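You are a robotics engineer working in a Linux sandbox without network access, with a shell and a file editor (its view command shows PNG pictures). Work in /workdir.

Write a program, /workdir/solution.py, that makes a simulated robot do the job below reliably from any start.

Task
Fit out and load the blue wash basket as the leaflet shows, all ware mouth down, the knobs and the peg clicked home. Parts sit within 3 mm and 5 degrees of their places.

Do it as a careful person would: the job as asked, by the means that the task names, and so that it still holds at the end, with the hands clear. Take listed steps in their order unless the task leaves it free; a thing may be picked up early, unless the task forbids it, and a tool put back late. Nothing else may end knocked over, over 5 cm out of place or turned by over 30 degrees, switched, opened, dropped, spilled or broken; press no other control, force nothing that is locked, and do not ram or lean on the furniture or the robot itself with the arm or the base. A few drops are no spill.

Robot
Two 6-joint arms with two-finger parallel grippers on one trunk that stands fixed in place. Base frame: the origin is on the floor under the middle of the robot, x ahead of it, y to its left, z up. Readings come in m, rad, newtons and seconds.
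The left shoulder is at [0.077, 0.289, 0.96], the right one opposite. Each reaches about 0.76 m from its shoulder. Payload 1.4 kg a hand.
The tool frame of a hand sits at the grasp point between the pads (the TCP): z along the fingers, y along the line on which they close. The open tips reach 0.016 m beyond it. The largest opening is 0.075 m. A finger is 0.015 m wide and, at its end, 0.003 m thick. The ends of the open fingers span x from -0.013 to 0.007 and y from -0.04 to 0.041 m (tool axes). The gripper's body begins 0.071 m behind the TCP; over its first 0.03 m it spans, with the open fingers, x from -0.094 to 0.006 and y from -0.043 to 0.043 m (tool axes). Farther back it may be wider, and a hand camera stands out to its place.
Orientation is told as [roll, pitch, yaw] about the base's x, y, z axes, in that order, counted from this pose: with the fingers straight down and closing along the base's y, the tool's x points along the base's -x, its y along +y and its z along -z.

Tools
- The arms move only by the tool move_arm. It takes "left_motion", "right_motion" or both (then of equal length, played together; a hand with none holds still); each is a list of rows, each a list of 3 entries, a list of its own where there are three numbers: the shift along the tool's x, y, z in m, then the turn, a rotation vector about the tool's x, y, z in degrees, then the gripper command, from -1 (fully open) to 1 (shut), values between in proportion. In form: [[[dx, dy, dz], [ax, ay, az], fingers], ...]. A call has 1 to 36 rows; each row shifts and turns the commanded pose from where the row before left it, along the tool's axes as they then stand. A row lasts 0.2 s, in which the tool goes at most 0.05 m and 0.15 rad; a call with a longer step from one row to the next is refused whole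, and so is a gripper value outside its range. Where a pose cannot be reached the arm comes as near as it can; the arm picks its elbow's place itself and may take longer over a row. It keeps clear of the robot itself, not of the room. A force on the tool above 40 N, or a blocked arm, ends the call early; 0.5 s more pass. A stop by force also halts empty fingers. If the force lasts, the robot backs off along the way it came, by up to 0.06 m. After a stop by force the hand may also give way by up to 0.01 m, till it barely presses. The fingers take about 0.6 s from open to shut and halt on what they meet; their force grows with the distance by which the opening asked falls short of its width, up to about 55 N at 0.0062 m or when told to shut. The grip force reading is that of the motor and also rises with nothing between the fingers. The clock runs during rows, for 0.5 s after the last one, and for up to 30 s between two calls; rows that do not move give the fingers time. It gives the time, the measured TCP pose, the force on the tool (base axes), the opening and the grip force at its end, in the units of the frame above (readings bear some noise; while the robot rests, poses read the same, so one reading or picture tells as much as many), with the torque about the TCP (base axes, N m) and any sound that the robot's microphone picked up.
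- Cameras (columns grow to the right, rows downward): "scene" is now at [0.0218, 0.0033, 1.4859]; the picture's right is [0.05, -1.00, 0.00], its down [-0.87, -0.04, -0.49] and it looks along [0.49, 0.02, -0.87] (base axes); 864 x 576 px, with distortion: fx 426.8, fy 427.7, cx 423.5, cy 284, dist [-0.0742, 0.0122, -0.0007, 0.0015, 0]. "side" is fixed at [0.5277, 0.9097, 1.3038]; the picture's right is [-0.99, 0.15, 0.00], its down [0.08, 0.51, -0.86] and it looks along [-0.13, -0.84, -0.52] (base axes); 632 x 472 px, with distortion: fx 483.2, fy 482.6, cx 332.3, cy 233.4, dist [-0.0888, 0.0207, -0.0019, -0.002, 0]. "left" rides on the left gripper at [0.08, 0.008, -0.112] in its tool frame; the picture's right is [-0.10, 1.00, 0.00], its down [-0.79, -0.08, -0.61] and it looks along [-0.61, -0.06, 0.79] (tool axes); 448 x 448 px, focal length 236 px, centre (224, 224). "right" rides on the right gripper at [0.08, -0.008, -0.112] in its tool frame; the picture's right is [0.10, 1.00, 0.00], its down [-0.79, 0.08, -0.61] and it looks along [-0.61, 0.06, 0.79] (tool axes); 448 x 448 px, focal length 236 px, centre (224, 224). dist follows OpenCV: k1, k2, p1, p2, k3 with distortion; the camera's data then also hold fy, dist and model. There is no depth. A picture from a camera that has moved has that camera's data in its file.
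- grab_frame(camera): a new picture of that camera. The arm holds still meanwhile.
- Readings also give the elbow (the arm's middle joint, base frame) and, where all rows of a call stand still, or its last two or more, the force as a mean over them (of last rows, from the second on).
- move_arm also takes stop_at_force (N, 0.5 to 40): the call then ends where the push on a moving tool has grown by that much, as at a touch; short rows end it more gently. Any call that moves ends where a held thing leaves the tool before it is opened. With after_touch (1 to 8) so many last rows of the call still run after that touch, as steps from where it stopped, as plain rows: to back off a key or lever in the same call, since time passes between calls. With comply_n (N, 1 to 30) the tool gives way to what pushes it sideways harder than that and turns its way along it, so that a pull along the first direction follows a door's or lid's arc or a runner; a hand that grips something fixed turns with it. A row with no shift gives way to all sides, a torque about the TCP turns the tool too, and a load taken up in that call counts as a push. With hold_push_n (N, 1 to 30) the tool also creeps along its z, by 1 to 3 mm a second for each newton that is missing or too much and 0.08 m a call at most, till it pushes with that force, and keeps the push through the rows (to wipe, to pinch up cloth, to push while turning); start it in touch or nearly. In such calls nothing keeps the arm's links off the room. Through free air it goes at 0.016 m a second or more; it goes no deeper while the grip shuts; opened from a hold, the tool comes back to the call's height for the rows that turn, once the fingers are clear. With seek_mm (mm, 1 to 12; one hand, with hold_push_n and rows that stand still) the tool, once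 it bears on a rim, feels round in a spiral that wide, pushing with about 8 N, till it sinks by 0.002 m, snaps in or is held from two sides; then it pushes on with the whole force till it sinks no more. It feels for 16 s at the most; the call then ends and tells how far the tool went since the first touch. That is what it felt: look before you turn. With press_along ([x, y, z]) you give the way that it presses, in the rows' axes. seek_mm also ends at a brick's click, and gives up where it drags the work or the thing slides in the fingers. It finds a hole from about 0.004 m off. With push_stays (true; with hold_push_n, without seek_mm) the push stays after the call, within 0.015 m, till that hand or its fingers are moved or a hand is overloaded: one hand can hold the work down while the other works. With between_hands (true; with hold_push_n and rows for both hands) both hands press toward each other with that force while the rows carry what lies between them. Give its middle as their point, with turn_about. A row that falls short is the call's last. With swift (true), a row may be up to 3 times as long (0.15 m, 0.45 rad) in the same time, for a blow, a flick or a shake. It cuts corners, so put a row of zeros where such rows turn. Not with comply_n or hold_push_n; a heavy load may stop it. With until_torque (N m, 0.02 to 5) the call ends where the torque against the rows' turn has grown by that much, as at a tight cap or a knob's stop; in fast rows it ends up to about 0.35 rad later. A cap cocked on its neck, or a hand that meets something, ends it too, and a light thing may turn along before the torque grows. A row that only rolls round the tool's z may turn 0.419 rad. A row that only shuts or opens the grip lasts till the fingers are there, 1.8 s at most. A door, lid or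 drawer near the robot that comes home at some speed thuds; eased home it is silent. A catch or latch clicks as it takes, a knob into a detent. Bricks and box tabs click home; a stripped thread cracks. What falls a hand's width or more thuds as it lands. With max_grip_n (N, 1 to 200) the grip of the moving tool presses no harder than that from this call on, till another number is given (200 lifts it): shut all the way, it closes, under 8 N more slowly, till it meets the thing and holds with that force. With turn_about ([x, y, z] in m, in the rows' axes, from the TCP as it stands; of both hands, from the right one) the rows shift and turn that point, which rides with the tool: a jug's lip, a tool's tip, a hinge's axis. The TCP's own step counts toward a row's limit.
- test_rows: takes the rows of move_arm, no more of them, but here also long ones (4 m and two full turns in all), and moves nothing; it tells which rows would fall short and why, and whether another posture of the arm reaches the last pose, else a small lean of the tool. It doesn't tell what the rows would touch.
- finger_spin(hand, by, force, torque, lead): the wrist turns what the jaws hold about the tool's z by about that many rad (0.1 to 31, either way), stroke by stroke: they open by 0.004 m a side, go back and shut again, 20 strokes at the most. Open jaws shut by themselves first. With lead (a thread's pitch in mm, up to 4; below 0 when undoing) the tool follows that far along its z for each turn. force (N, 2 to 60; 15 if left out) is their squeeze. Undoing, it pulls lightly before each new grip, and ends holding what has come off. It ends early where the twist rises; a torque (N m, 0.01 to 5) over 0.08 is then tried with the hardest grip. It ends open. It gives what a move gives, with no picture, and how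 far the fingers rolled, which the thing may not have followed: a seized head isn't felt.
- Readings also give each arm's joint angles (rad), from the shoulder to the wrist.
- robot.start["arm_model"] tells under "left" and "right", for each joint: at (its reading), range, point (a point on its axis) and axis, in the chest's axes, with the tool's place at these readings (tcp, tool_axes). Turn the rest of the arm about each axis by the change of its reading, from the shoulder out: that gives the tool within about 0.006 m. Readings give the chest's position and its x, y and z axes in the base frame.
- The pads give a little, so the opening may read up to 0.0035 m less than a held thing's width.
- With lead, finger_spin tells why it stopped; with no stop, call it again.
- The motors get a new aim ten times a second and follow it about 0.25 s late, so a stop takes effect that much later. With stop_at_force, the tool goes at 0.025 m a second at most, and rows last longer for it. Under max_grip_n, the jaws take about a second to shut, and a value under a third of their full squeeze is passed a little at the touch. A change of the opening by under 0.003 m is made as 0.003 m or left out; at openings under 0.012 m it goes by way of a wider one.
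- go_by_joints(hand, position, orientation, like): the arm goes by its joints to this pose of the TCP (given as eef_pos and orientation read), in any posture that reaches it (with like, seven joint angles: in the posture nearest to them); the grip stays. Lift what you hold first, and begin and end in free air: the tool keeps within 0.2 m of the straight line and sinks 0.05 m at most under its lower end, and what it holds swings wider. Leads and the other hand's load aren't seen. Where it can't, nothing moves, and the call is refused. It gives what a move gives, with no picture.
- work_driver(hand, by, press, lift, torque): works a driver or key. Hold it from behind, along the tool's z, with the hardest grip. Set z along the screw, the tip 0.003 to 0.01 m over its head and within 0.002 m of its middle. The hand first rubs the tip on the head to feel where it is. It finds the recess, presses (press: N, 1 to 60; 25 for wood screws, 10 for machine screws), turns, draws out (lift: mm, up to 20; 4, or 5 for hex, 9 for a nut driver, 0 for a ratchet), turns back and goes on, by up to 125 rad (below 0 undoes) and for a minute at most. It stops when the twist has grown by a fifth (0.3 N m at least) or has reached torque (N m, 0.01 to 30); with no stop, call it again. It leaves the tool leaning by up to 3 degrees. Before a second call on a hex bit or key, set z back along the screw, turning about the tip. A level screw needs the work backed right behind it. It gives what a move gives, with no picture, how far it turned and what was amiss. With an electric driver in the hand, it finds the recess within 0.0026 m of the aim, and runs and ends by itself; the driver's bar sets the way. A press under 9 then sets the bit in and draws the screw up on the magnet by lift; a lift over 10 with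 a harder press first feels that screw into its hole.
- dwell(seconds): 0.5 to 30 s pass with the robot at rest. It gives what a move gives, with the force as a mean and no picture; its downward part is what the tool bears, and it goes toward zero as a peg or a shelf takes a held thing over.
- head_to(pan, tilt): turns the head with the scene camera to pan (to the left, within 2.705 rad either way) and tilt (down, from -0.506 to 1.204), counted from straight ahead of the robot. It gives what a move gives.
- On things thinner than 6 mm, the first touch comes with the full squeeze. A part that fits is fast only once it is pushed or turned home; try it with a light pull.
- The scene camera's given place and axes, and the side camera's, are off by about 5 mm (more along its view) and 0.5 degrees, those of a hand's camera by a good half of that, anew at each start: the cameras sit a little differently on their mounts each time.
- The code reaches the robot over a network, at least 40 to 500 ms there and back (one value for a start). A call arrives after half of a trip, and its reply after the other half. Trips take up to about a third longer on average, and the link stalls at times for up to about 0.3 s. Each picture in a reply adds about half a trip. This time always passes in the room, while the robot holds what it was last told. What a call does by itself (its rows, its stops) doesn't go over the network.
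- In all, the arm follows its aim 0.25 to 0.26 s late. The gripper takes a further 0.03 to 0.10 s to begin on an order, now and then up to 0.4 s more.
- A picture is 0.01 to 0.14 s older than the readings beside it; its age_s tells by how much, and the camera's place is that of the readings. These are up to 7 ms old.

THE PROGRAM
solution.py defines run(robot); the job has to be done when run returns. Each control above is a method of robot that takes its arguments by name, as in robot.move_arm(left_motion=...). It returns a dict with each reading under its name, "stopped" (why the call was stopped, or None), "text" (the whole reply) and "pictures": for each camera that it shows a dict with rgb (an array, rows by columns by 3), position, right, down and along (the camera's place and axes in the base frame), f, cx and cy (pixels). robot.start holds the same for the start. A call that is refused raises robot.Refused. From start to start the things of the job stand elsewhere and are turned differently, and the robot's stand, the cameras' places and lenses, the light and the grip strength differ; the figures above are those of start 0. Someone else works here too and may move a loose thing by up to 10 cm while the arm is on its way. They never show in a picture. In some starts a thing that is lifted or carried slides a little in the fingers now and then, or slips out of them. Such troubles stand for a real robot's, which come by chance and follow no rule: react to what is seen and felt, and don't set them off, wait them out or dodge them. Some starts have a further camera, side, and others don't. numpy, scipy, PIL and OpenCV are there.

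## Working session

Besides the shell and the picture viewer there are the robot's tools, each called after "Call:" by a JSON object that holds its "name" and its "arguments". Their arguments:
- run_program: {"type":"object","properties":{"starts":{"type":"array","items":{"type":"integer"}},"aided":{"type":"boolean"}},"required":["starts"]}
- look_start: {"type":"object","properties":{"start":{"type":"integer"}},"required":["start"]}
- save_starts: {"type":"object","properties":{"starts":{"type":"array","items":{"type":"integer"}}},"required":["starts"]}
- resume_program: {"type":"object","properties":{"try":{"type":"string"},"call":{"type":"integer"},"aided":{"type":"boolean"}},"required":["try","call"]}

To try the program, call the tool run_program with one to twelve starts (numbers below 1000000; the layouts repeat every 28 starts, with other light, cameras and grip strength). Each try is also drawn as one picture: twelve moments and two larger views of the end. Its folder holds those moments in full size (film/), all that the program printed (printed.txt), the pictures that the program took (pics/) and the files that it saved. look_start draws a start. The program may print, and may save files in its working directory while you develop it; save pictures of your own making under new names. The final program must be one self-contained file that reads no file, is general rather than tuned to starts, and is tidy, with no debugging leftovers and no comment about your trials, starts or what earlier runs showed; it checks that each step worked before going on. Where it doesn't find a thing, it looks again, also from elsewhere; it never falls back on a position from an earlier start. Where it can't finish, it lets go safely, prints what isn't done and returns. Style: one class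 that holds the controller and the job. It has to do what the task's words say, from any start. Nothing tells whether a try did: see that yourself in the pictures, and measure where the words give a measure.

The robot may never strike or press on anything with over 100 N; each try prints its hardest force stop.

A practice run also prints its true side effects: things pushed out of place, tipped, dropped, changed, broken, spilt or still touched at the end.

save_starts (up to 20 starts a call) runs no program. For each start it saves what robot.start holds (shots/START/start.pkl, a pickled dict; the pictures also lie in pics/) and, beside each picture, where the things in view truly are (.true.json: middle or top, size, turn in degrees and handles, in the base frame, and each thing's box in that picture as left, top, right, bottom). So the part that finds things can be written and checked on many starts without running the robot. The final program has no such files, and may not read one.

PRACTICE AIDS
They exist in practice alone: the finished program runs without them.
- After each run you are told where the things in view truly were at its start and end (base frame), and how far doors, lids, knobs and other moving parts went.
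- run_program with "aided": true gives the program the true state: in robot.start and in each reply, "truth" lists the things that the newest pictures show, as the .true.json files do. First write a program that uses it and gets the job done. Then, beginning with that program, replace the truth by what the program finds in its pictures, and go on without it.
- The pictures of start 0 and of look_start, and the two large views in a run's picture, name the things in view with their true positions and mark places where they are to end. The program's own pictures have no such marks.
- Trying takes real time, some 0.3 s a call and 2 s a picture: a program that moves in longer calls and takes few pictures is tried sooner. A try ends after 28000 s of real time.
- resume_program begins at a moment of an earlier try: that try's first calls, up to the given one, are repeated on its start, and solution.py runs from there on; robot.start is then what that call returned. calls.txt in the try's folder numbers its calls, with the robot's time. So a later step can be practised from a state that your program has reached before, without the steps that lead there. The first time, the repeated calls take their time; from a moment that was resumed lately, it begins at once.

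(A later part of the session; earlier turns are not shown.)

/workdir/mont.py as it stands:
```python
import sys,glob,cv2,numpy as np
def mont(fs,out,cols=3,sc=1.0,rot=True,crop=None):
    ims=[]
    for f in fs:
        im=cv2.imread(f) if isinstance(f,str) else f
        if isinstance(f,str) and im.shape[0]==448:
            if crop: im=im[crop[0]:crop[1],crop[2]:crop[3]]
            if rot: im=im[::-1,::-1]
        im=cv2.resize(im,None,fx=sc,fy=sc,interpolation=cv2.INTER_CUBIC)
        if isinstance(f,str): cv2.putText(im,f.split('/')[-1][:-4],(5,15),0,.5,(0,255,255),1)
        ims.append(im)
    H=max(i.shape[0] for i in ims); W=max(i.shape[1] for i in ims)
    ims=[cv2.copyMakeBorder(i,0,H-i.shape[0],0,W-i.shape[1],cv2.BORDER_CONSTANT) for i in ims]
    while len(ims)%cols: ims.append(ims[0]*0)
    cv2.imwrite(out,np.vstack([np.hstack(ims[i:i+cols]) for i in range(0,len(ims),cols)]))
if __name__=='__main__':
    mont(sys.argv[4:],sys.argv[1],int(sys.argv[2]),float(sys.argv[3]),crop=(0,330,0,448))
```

View /workdir/v/a.png

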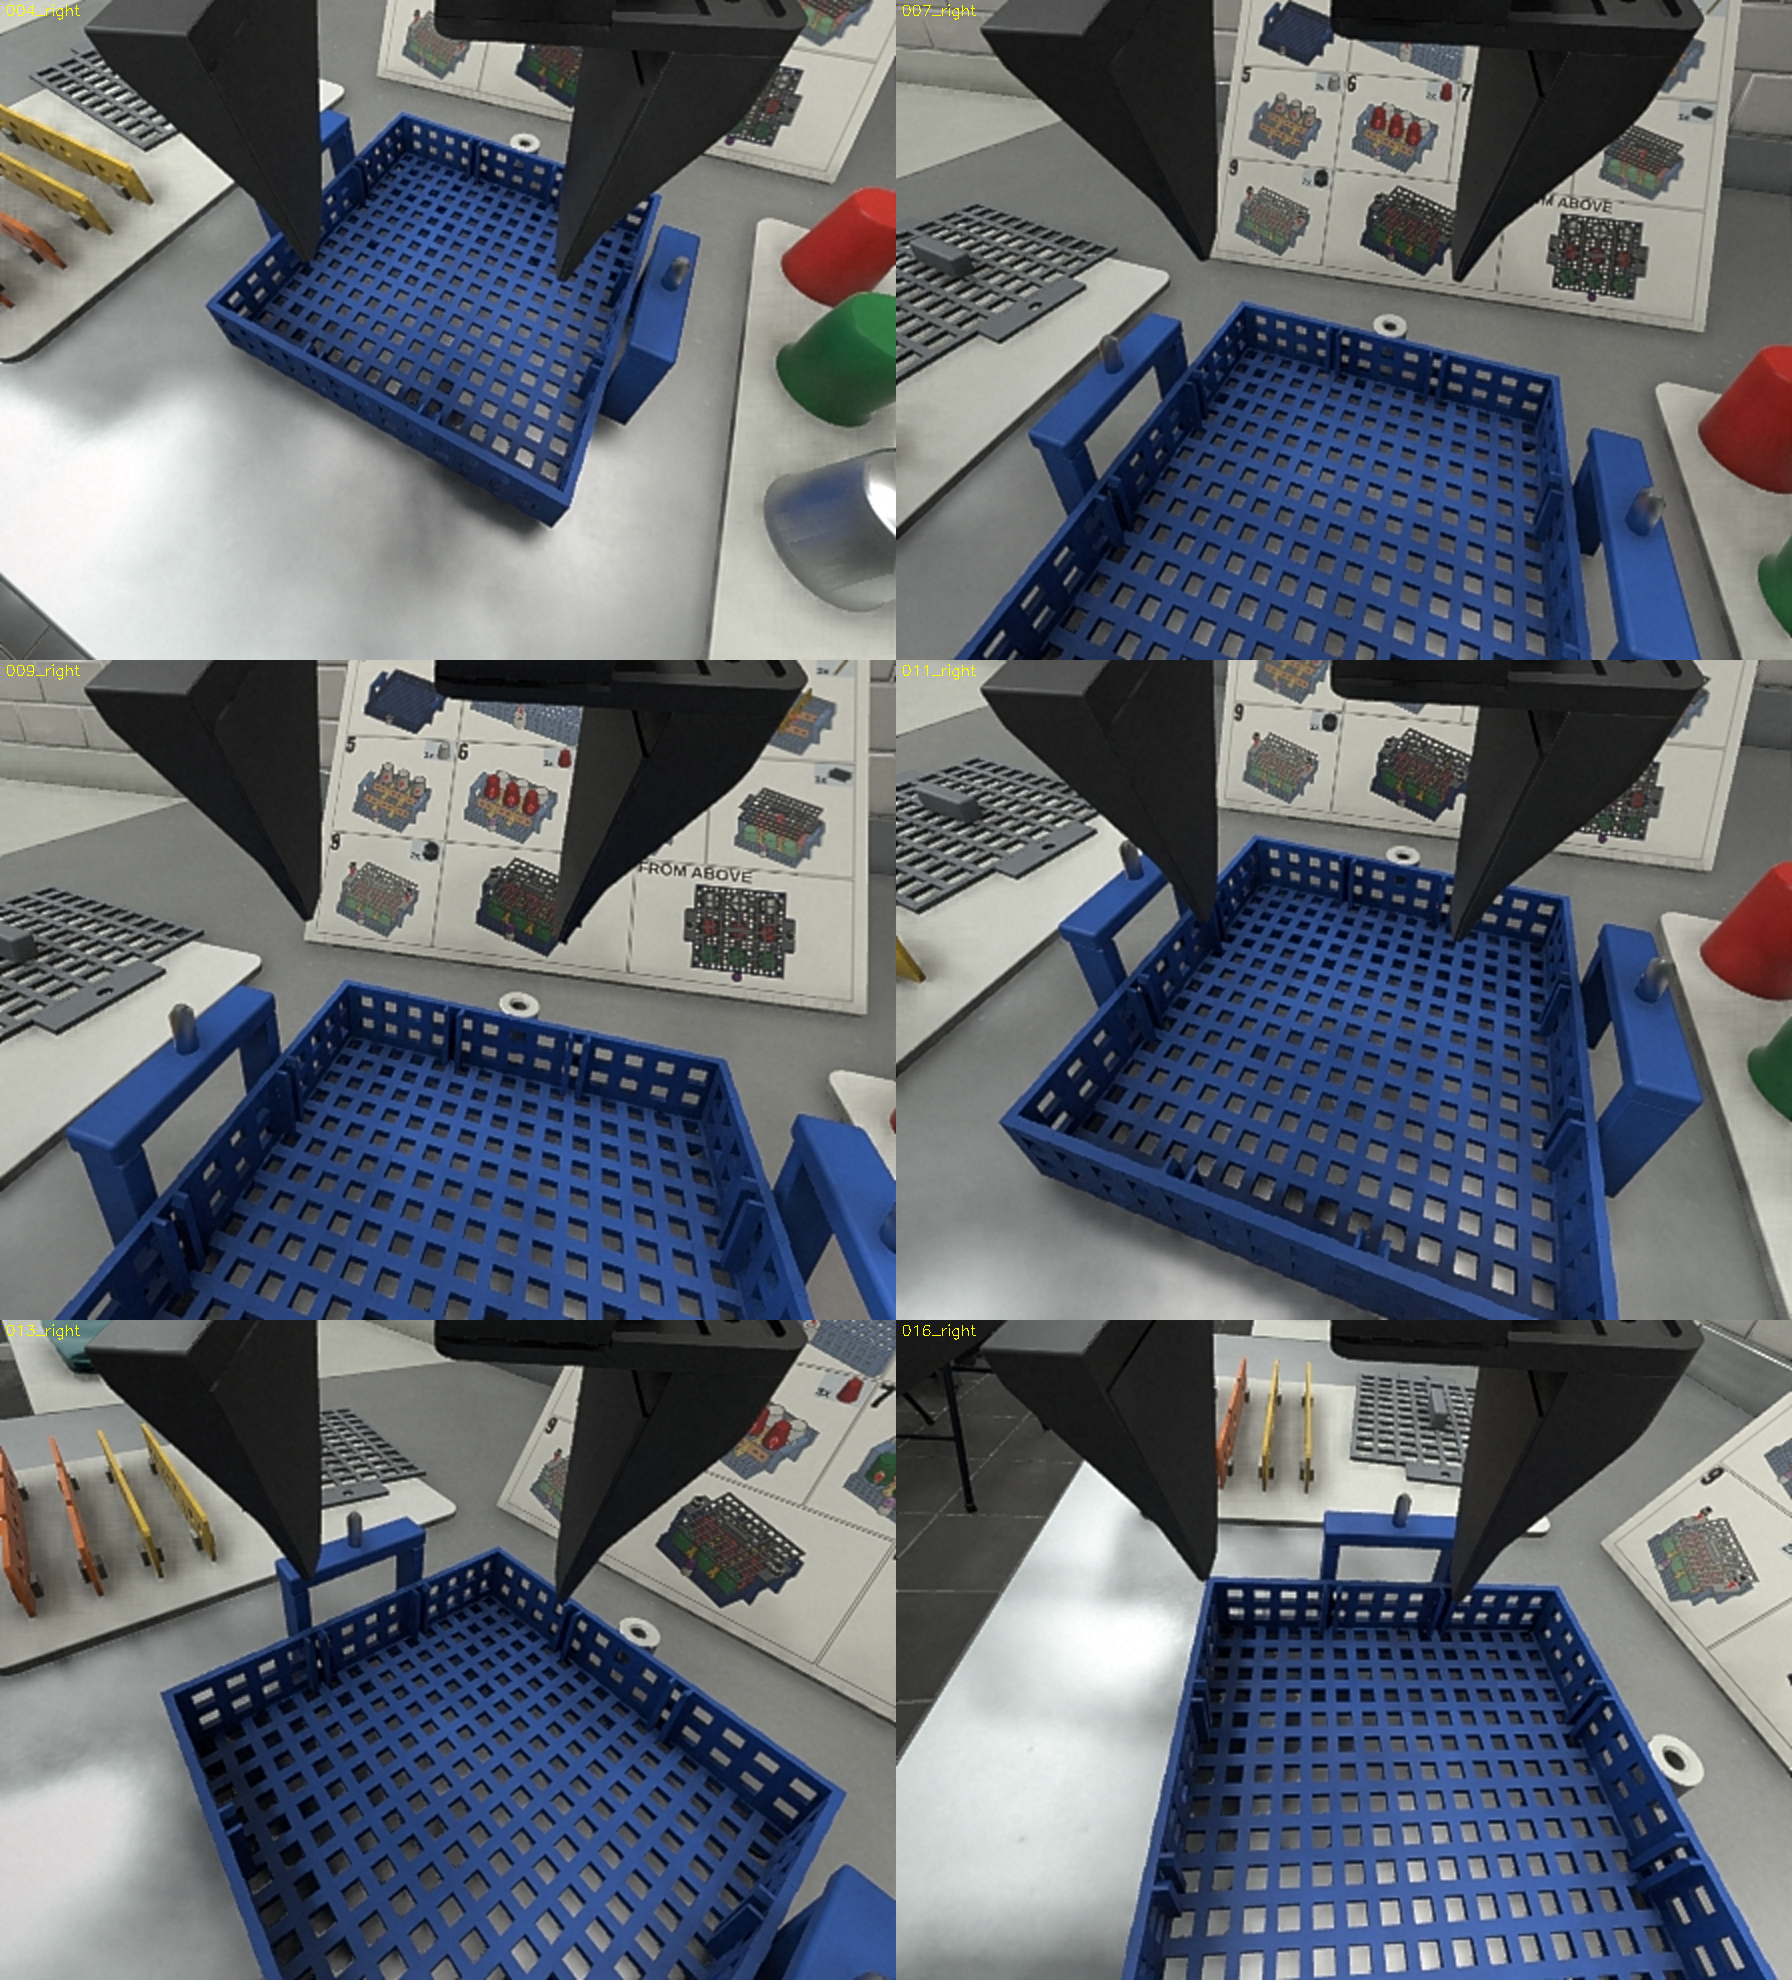

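View /workdir/v/c.png

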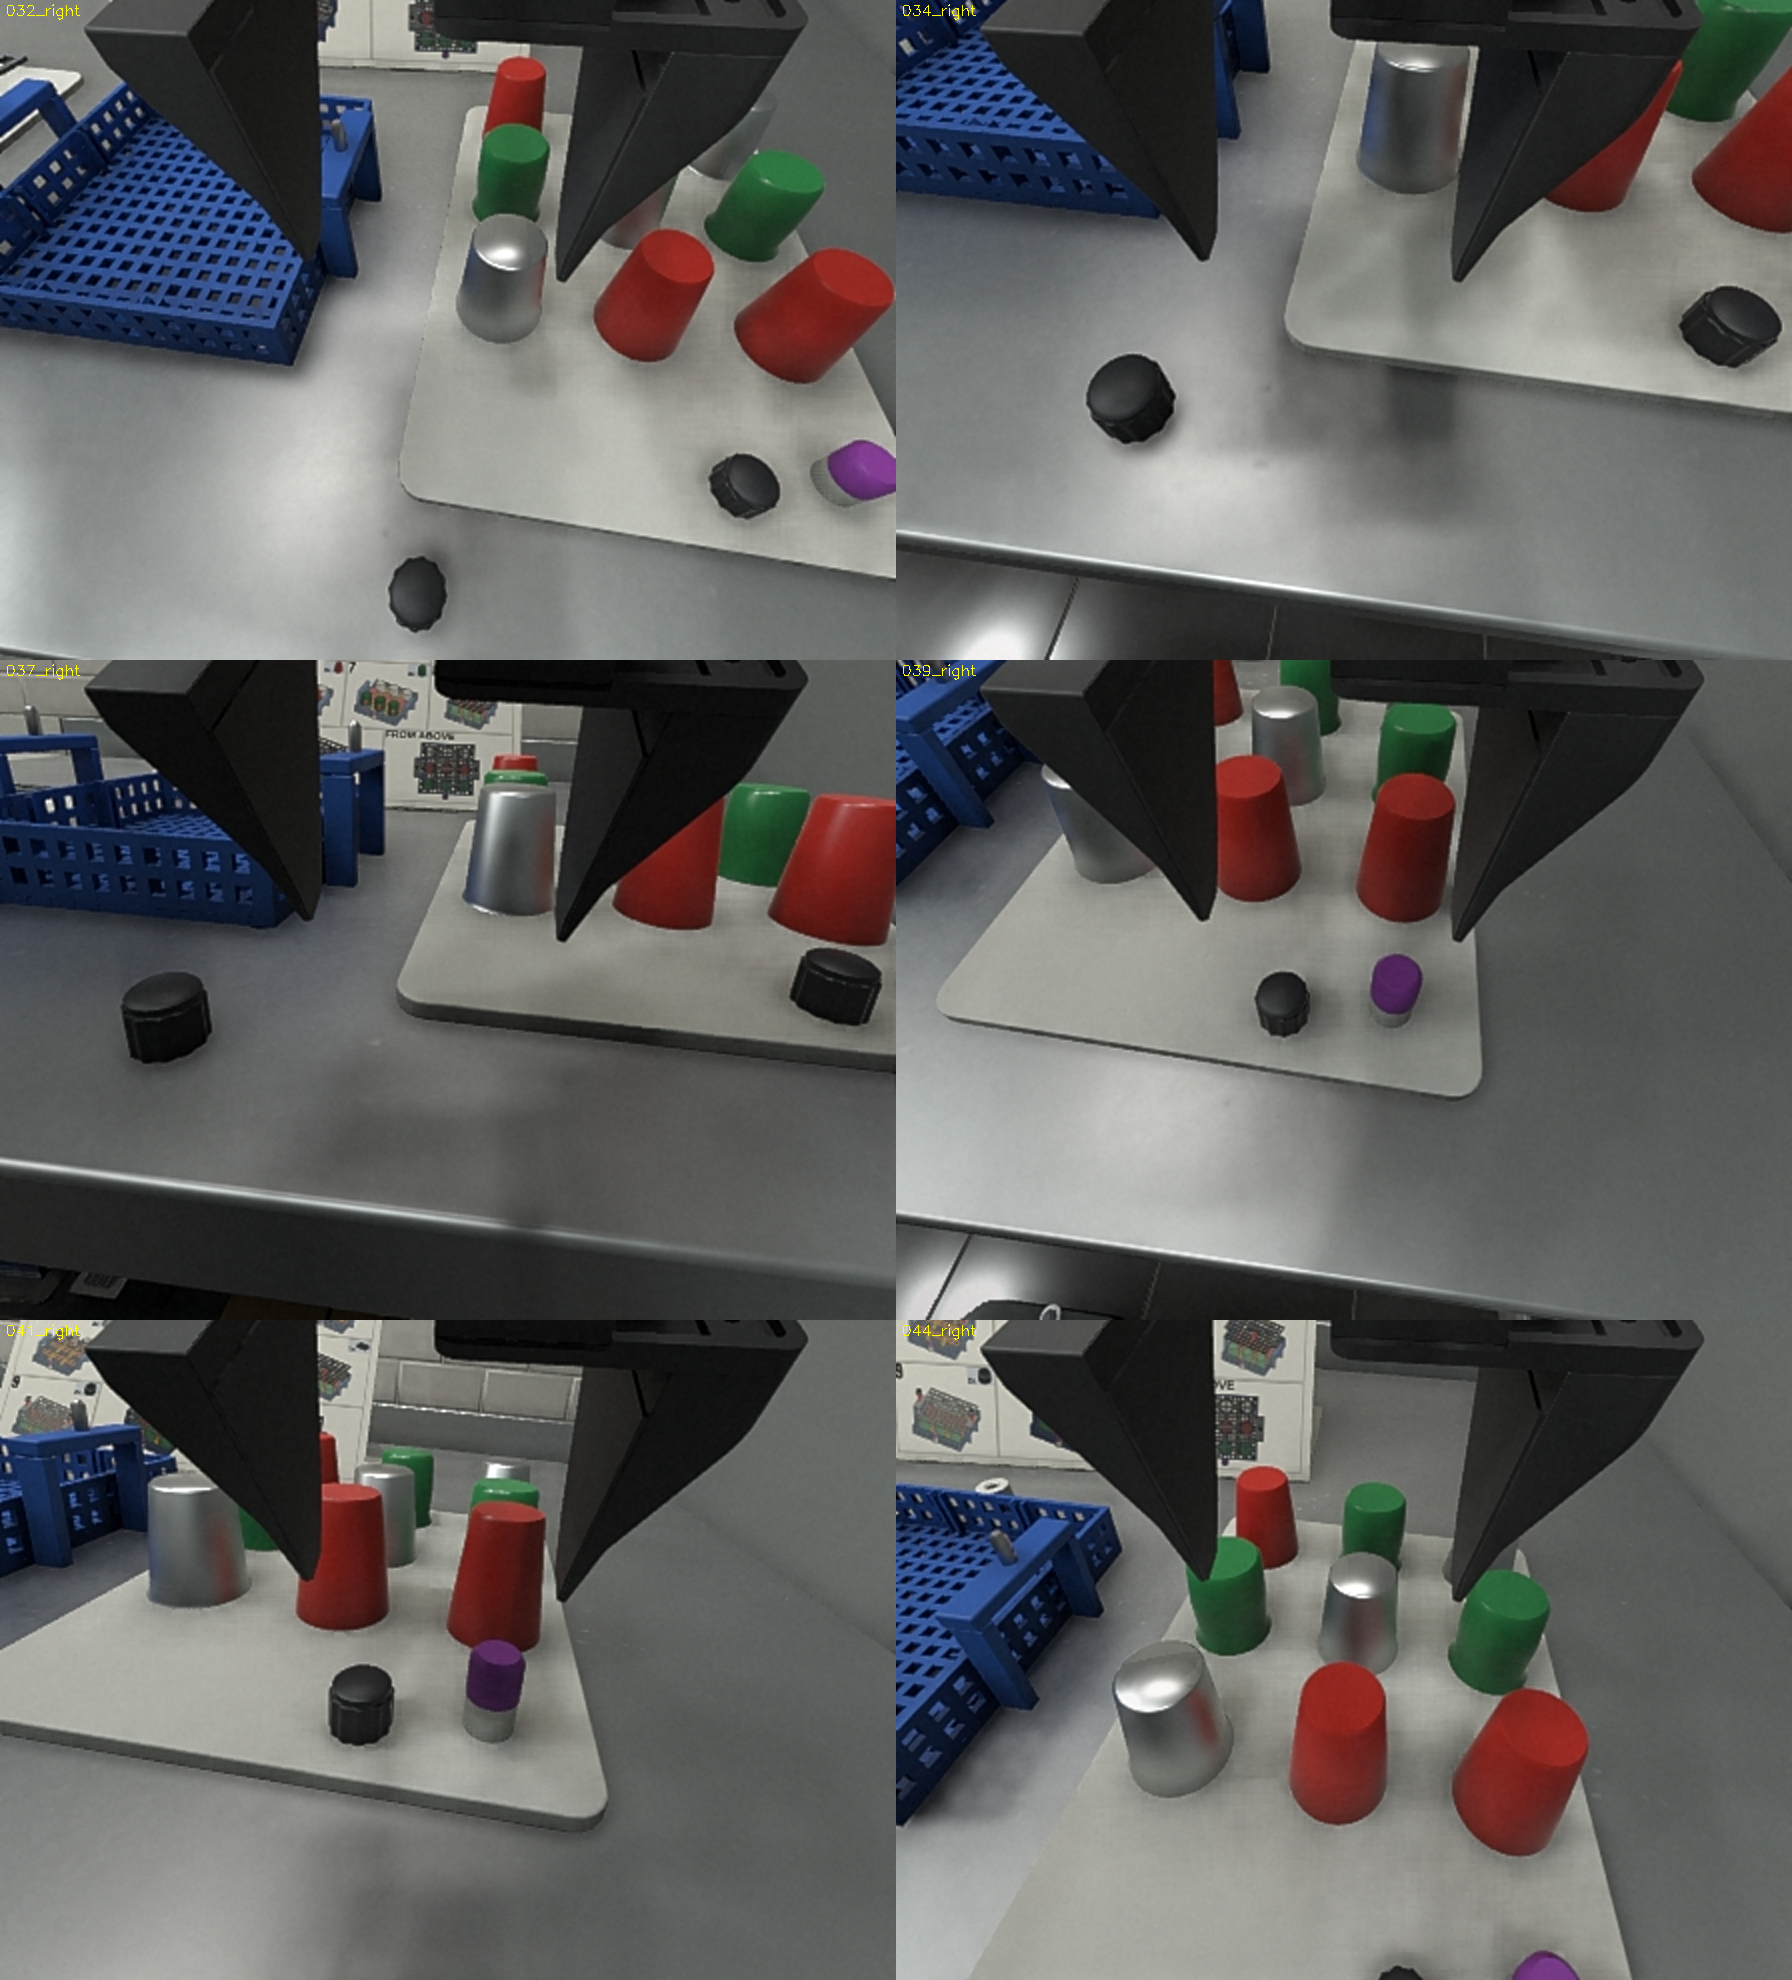

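View /workdir/v/d.png

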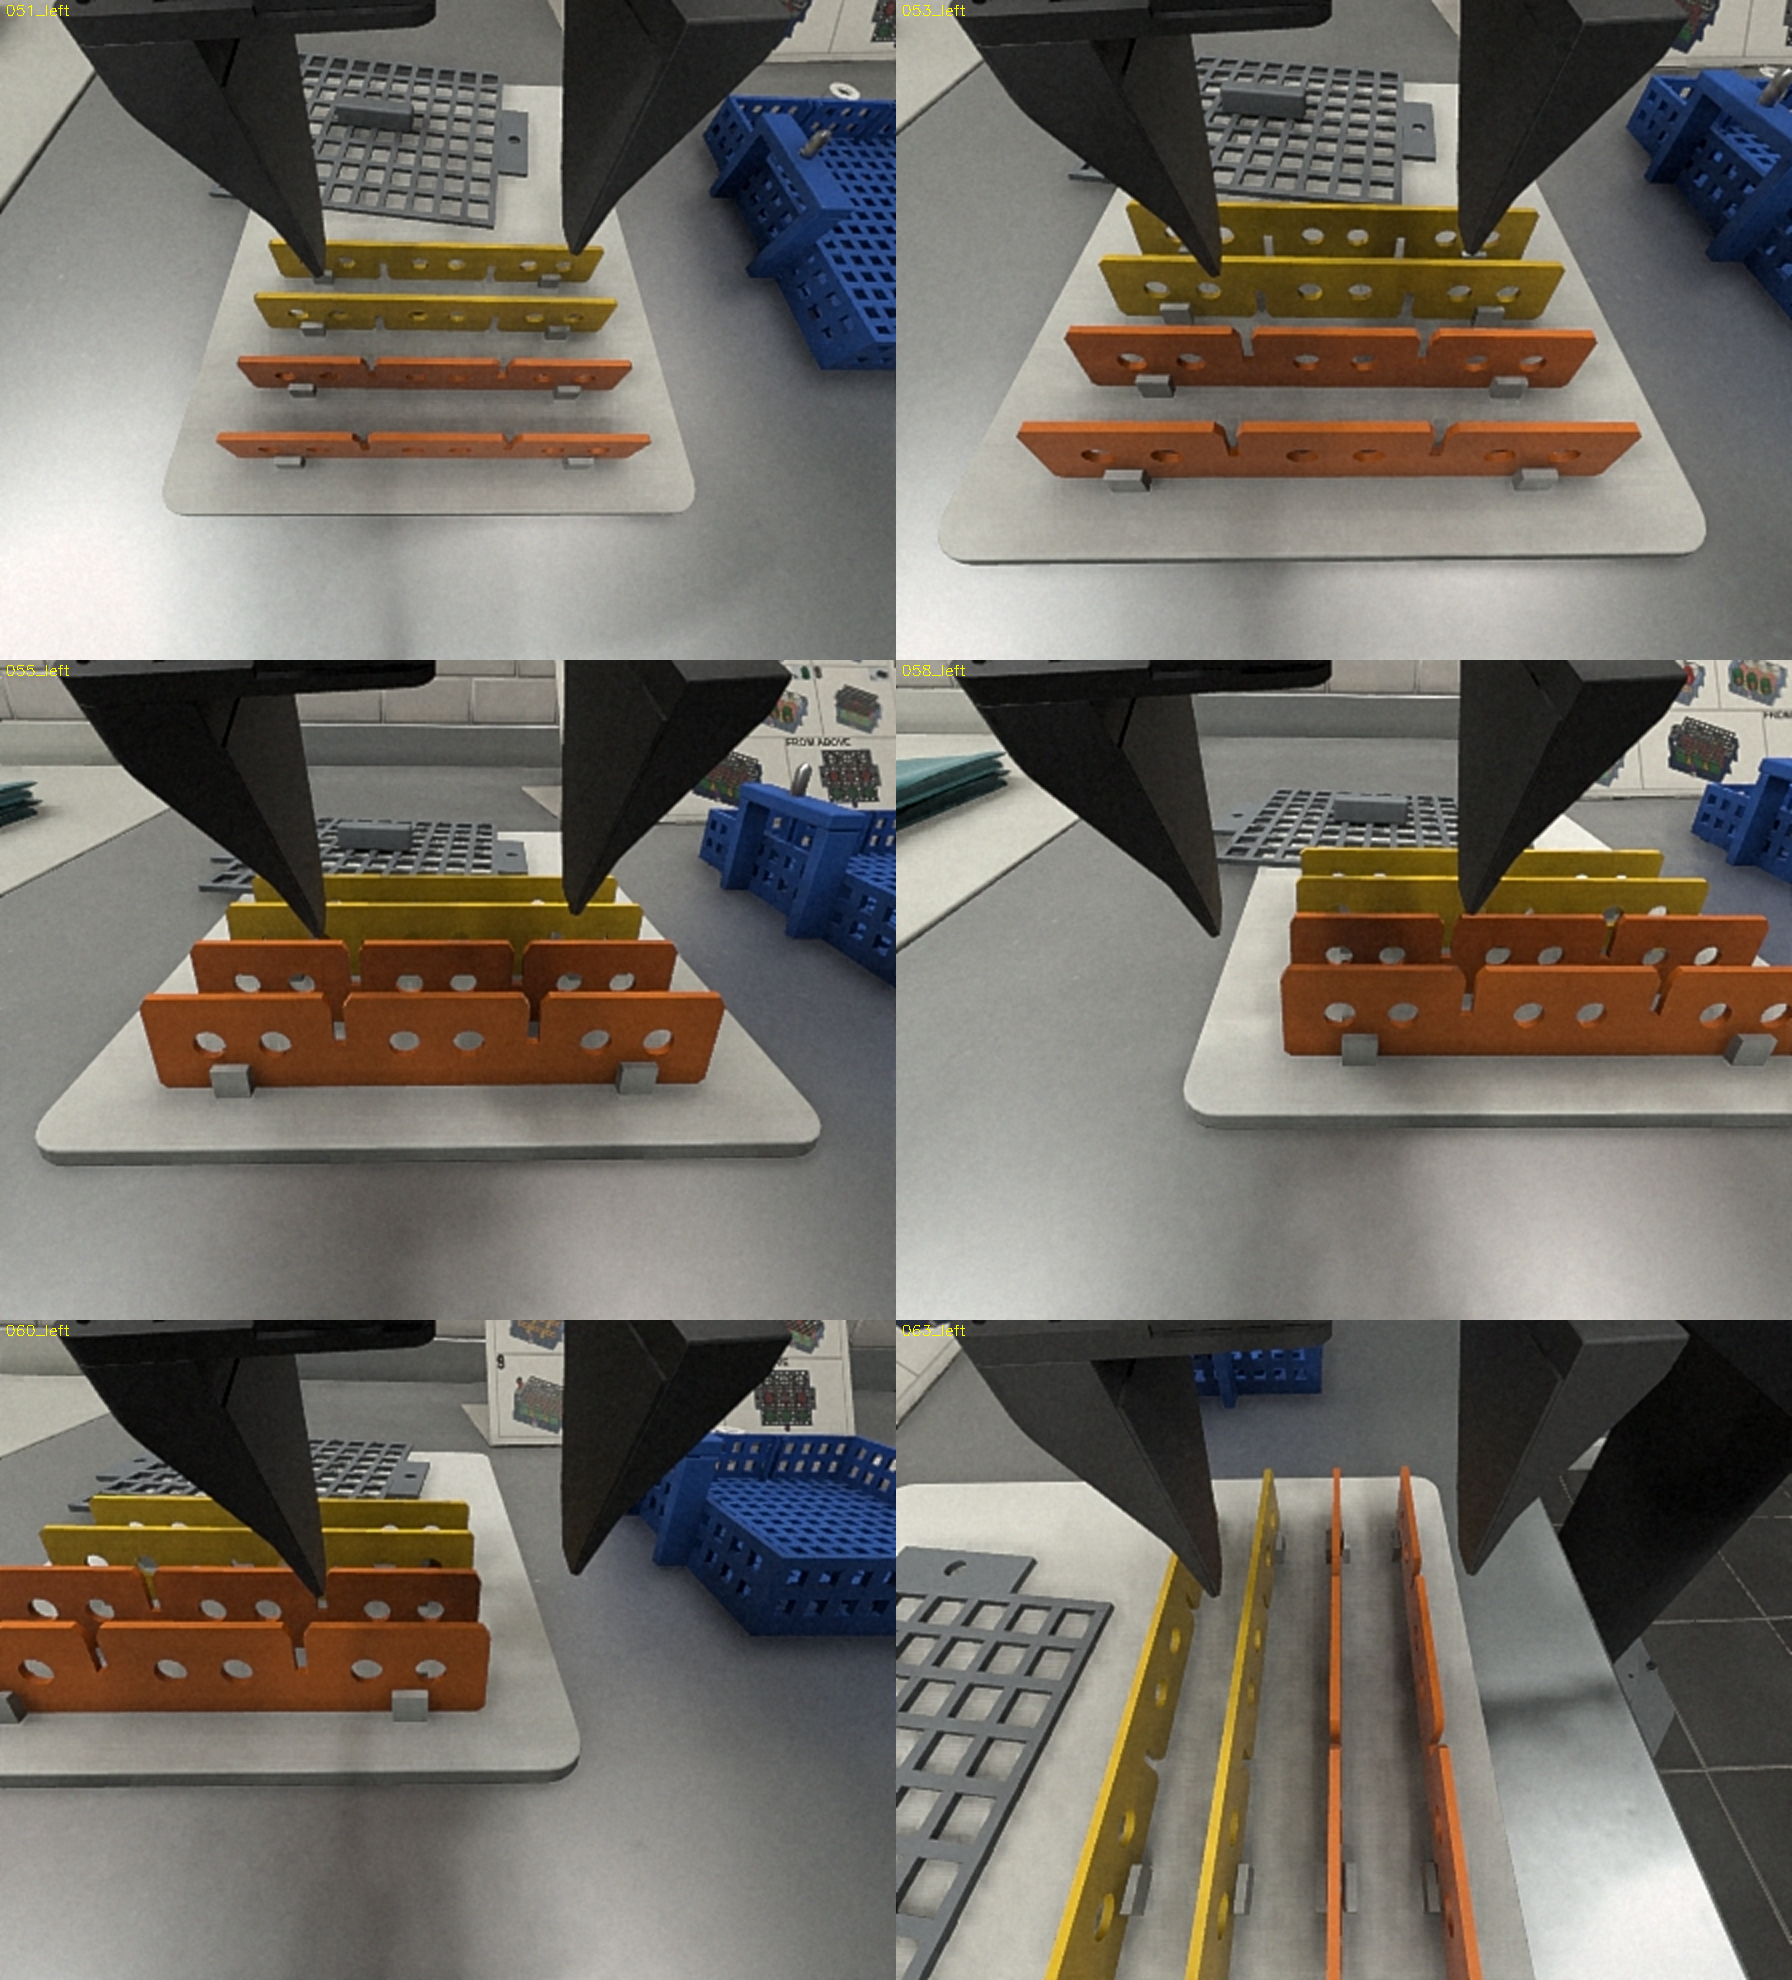

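```bash
cd /workdir; F=($(ls runs/006_start1/pics/0*left.png | tail -n +2)); R=($(ls runs/006_start1/pics/0*right.png | tail -n +2)); python3 mont.py v/e.png 2 2 ${F[9]} ${F[10]} ${F[12]} ${F[16]} ${F[18]} ${R[9]}
```

```text
(no output)
```

View /workdir/v/e.png

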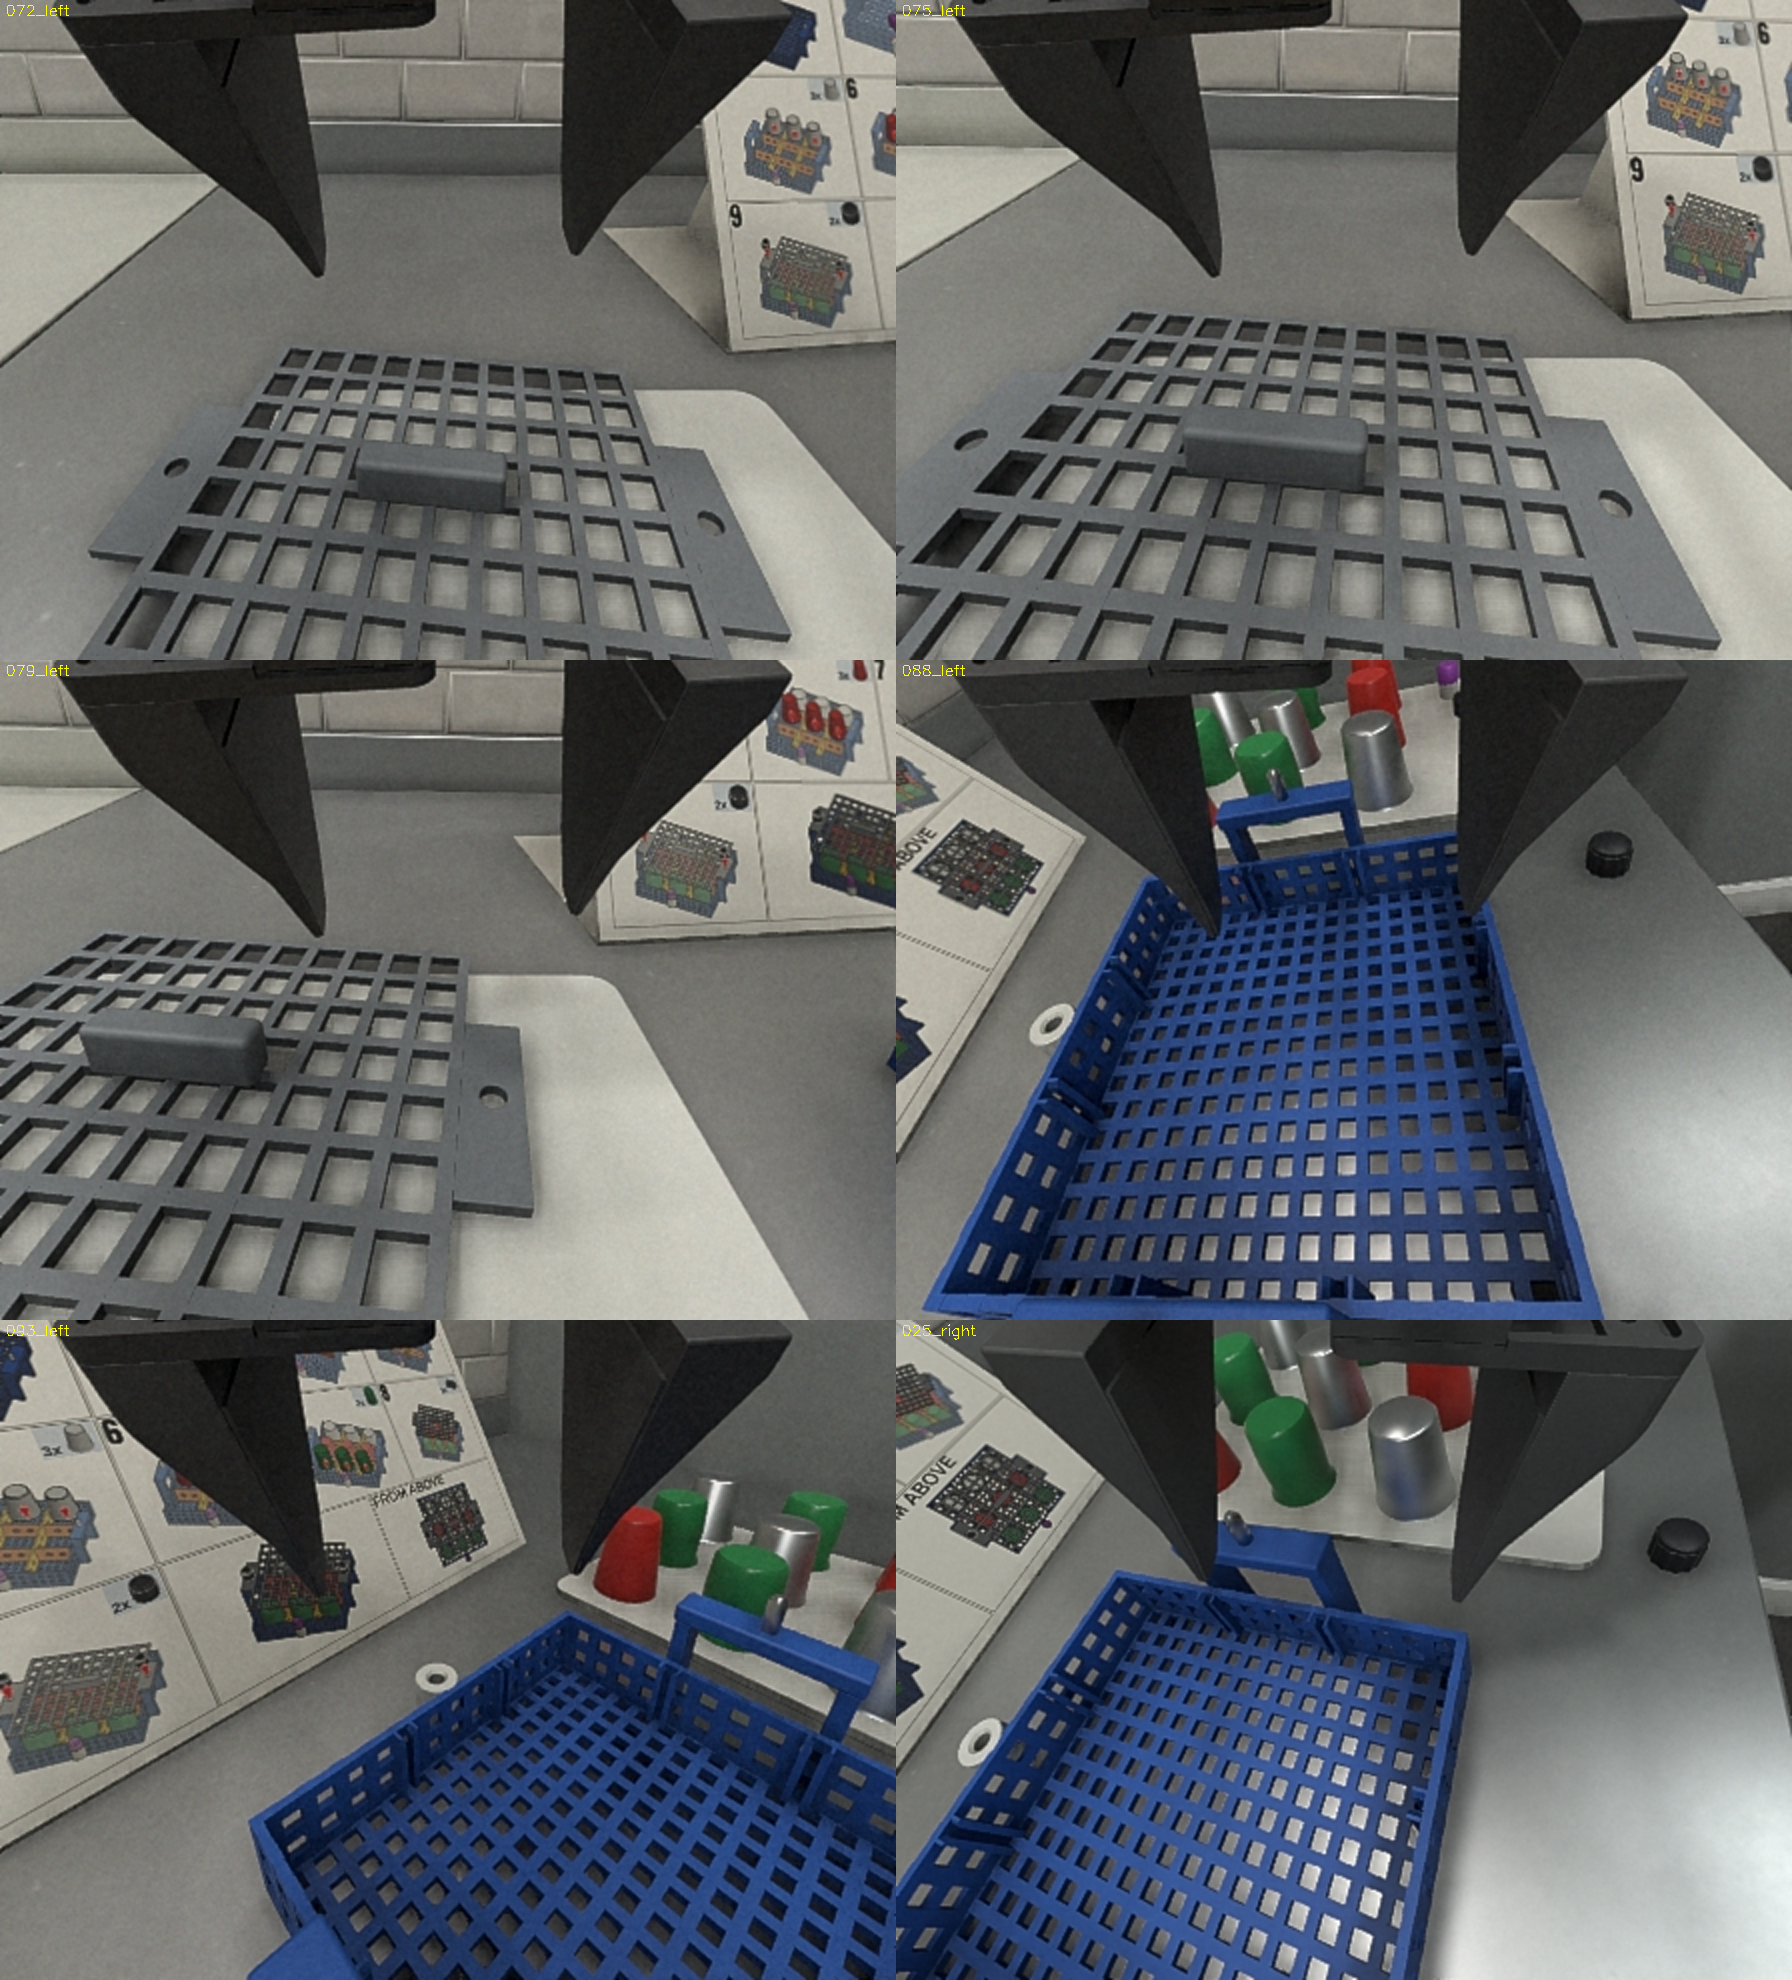

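```bash
cd /workdir; cat > dev/m1.py <<'E'
import sys; sys.path.insert(0,'/workdir')
from dev.base import *
L=pickle.load(open('runs/006_start1/log.pkl','rb'))
K=np.array([[236.3,0,223.5],[0,236.3,223.5],[0,0,1]])
def camT(pic):
    T=np.eye(4); T[:3,:3]=Rot.from_matrix(np.array([pic['right'],pic['down'],pic['along']]).T).as_matrix(); T[:3,3]=pic['position']; return T
def rectify(rgb,T,o,ex,ey,a,b,res):
    A,B=np.meshgrid(np.arange(a[0],a[1],res),np.arange(b[1],b[0],-res))
    P=np.array(o)+A[...,None]*np.array(ex)+B[...,None]*np.array(ey)
    C=(P-T[:3,3])@T[:3,:3]; uv=(C@K.T); uv=(uv[...,:2]/uv[...,2:]).astype(np.float32)
    return cv2.remap(rgb,uv[...,0],uv[...,1],cv2.INTER_CUBIC)
if __name__=='__main__':
    e=L[1]; pts=np.array([(402,113),(660,198),(570,510),(207,305)],float); uv=np.c_[447.5-pts[:,0]/2,329.5-pts[:,1]/2]
    s=.1015
    W=np.array([[s,s,.04],[s,-s,.04],[-s,-s,.04],[-s,s,.04]])
    _,rv,tv=cv2.solvePnP(W,uv,K,None,flags=cv2.SOLVEPNP_IPPE); R=cv2.Rodrigues(rv)[0]
    T=np.eye(4); T[:3,:3]=R.T; T[:3,3]=-R.T@tv[:,0]
    print(T, cv2.projectPoints(W,rv,tv,K,None)[0][:,0]-uv)
    B=camT(e['pic'])@np.linalg.inv(T); print(B, Rot.from_matrix(B[:3,:3]).as_rotvec(degrees=True))
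    ims=[rectify(e['pic']['rgb'],T,[0,0,z],[0,-1,0],[1,0,0],(-.13,.13),(-.13,.13),.0003) for z in (.004,.04)]
    cv2.imwrite('v/a.png',np.hstack(ims)[...,::-1])
E
python3 dev/m1.py
```

```text
[[ 0.8504 -0.3928  0.35   -0.0814]
 [-0.0312  0.6265  0.7788 -0.2047]
 [-0.5252 -0.6732  0.5205 -0.1337]
 [ 0.      0.      0.      1.    ]] [[   9.9527  -47.6593]
 [ 167.5203 -131.9334]
 [ -99.9706   84.9263]
 [-207.0393  107.293 ]]
[[-0.4491  0.8925  0.0425  0.4991]
 [ 0.7301  0.3939 -0.5584 -0.02  ]
 [-0.5151 -0.2197 -0.8285  0.8186]
 [ 0.      0.      0.      1.    ]] [ 80.7793 132.9993 -38.7392]
```

View /workdir/v/a.png

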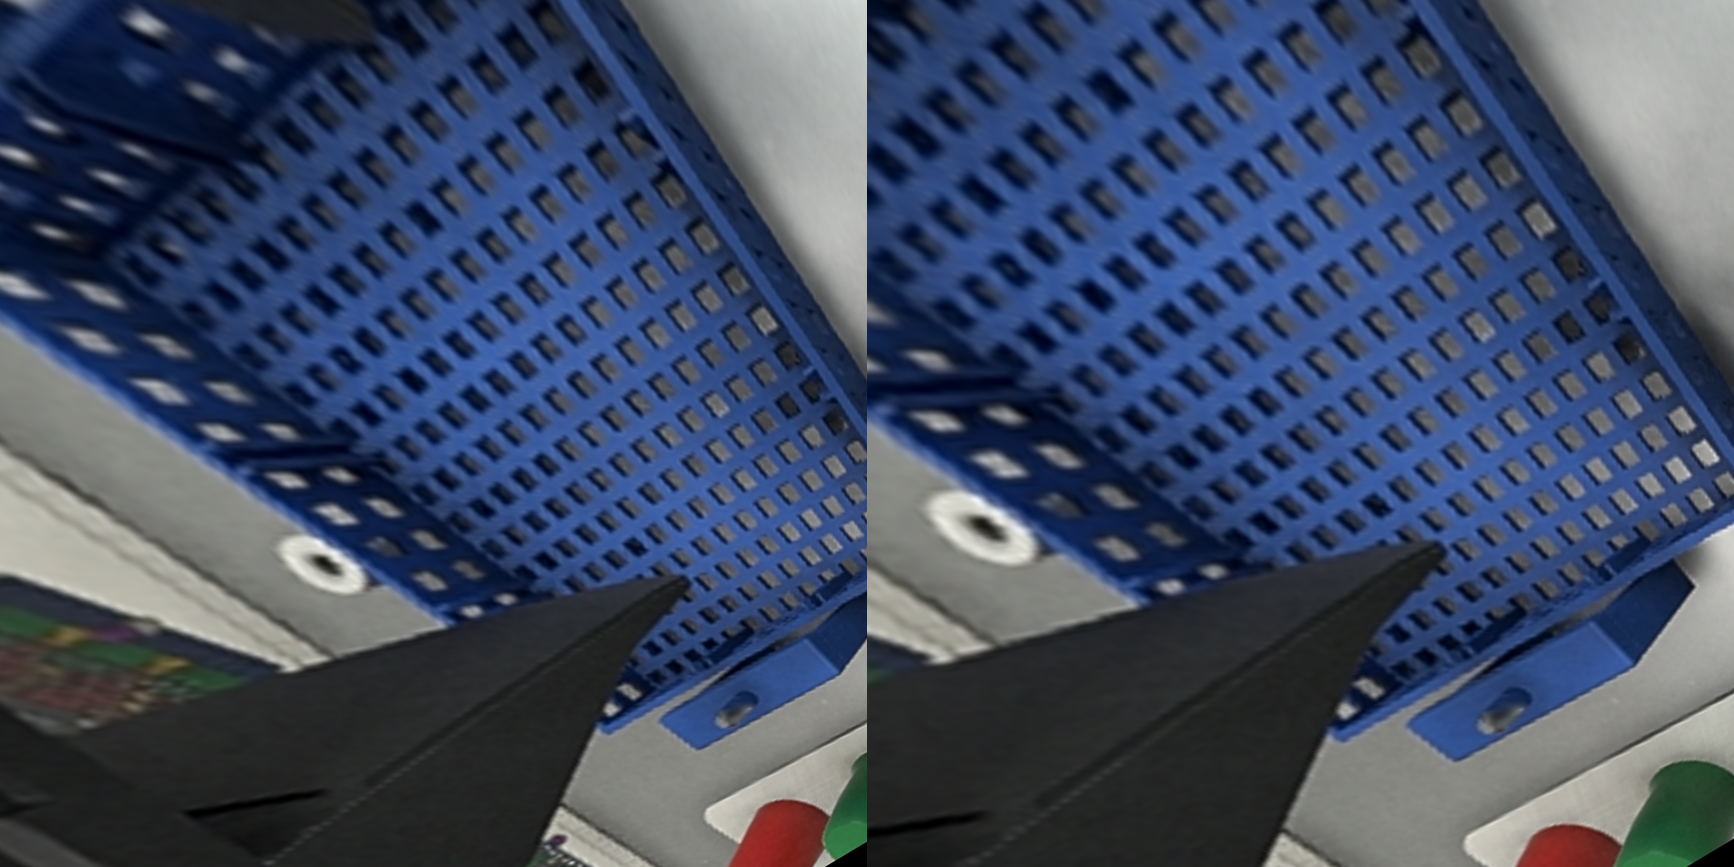

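```bash
cd /workdir; python3 - <<'E'
s=open('dev/m1.py').read()
s=s.replace("_,rv,tv=cv2.solvePnP(W,uv,K,None,flags=cv2.SOLVEPNP_IPPE)","T0=camT(e['pic']); T0[:3,3]-=[.506,-.012,.74]; I=np.linalg.inv(T0); _,rv,tv=cv2.solvePnP(W,uv,K,None,cv2.Rodrigues(I[:3,:3].copy())[0],I[:3,3:].copy(),True)")
open('dev/m1.py','w').write(s)
E
python3 dev/m1.py
```

```text
[[-0.4603  0.6426  0.6126 -0.165 ]
 [ 0.8875  0.3501  0.2996 -0.0726]
 [-0.0219  0.6816 -0.7314  0.2636]
 [ 0.      0.      0.      1.    ]] [[-0.0688  0.2612]
 [-0.5145 -0.5149]
 [ 0.0744  0.5651]
 [ 0.3602 -0.5059]]
[[ 0.9961  0.0318  0.0817  0.4924]
 [-0.0328  0.9994  0.0105 -0.021 ]
 [-0.0813 -0.0132  0.9966  0.7392]
 [ 0.      0.      0.      1.    ]] [-0.6788  4.6771 -1.8529]
```

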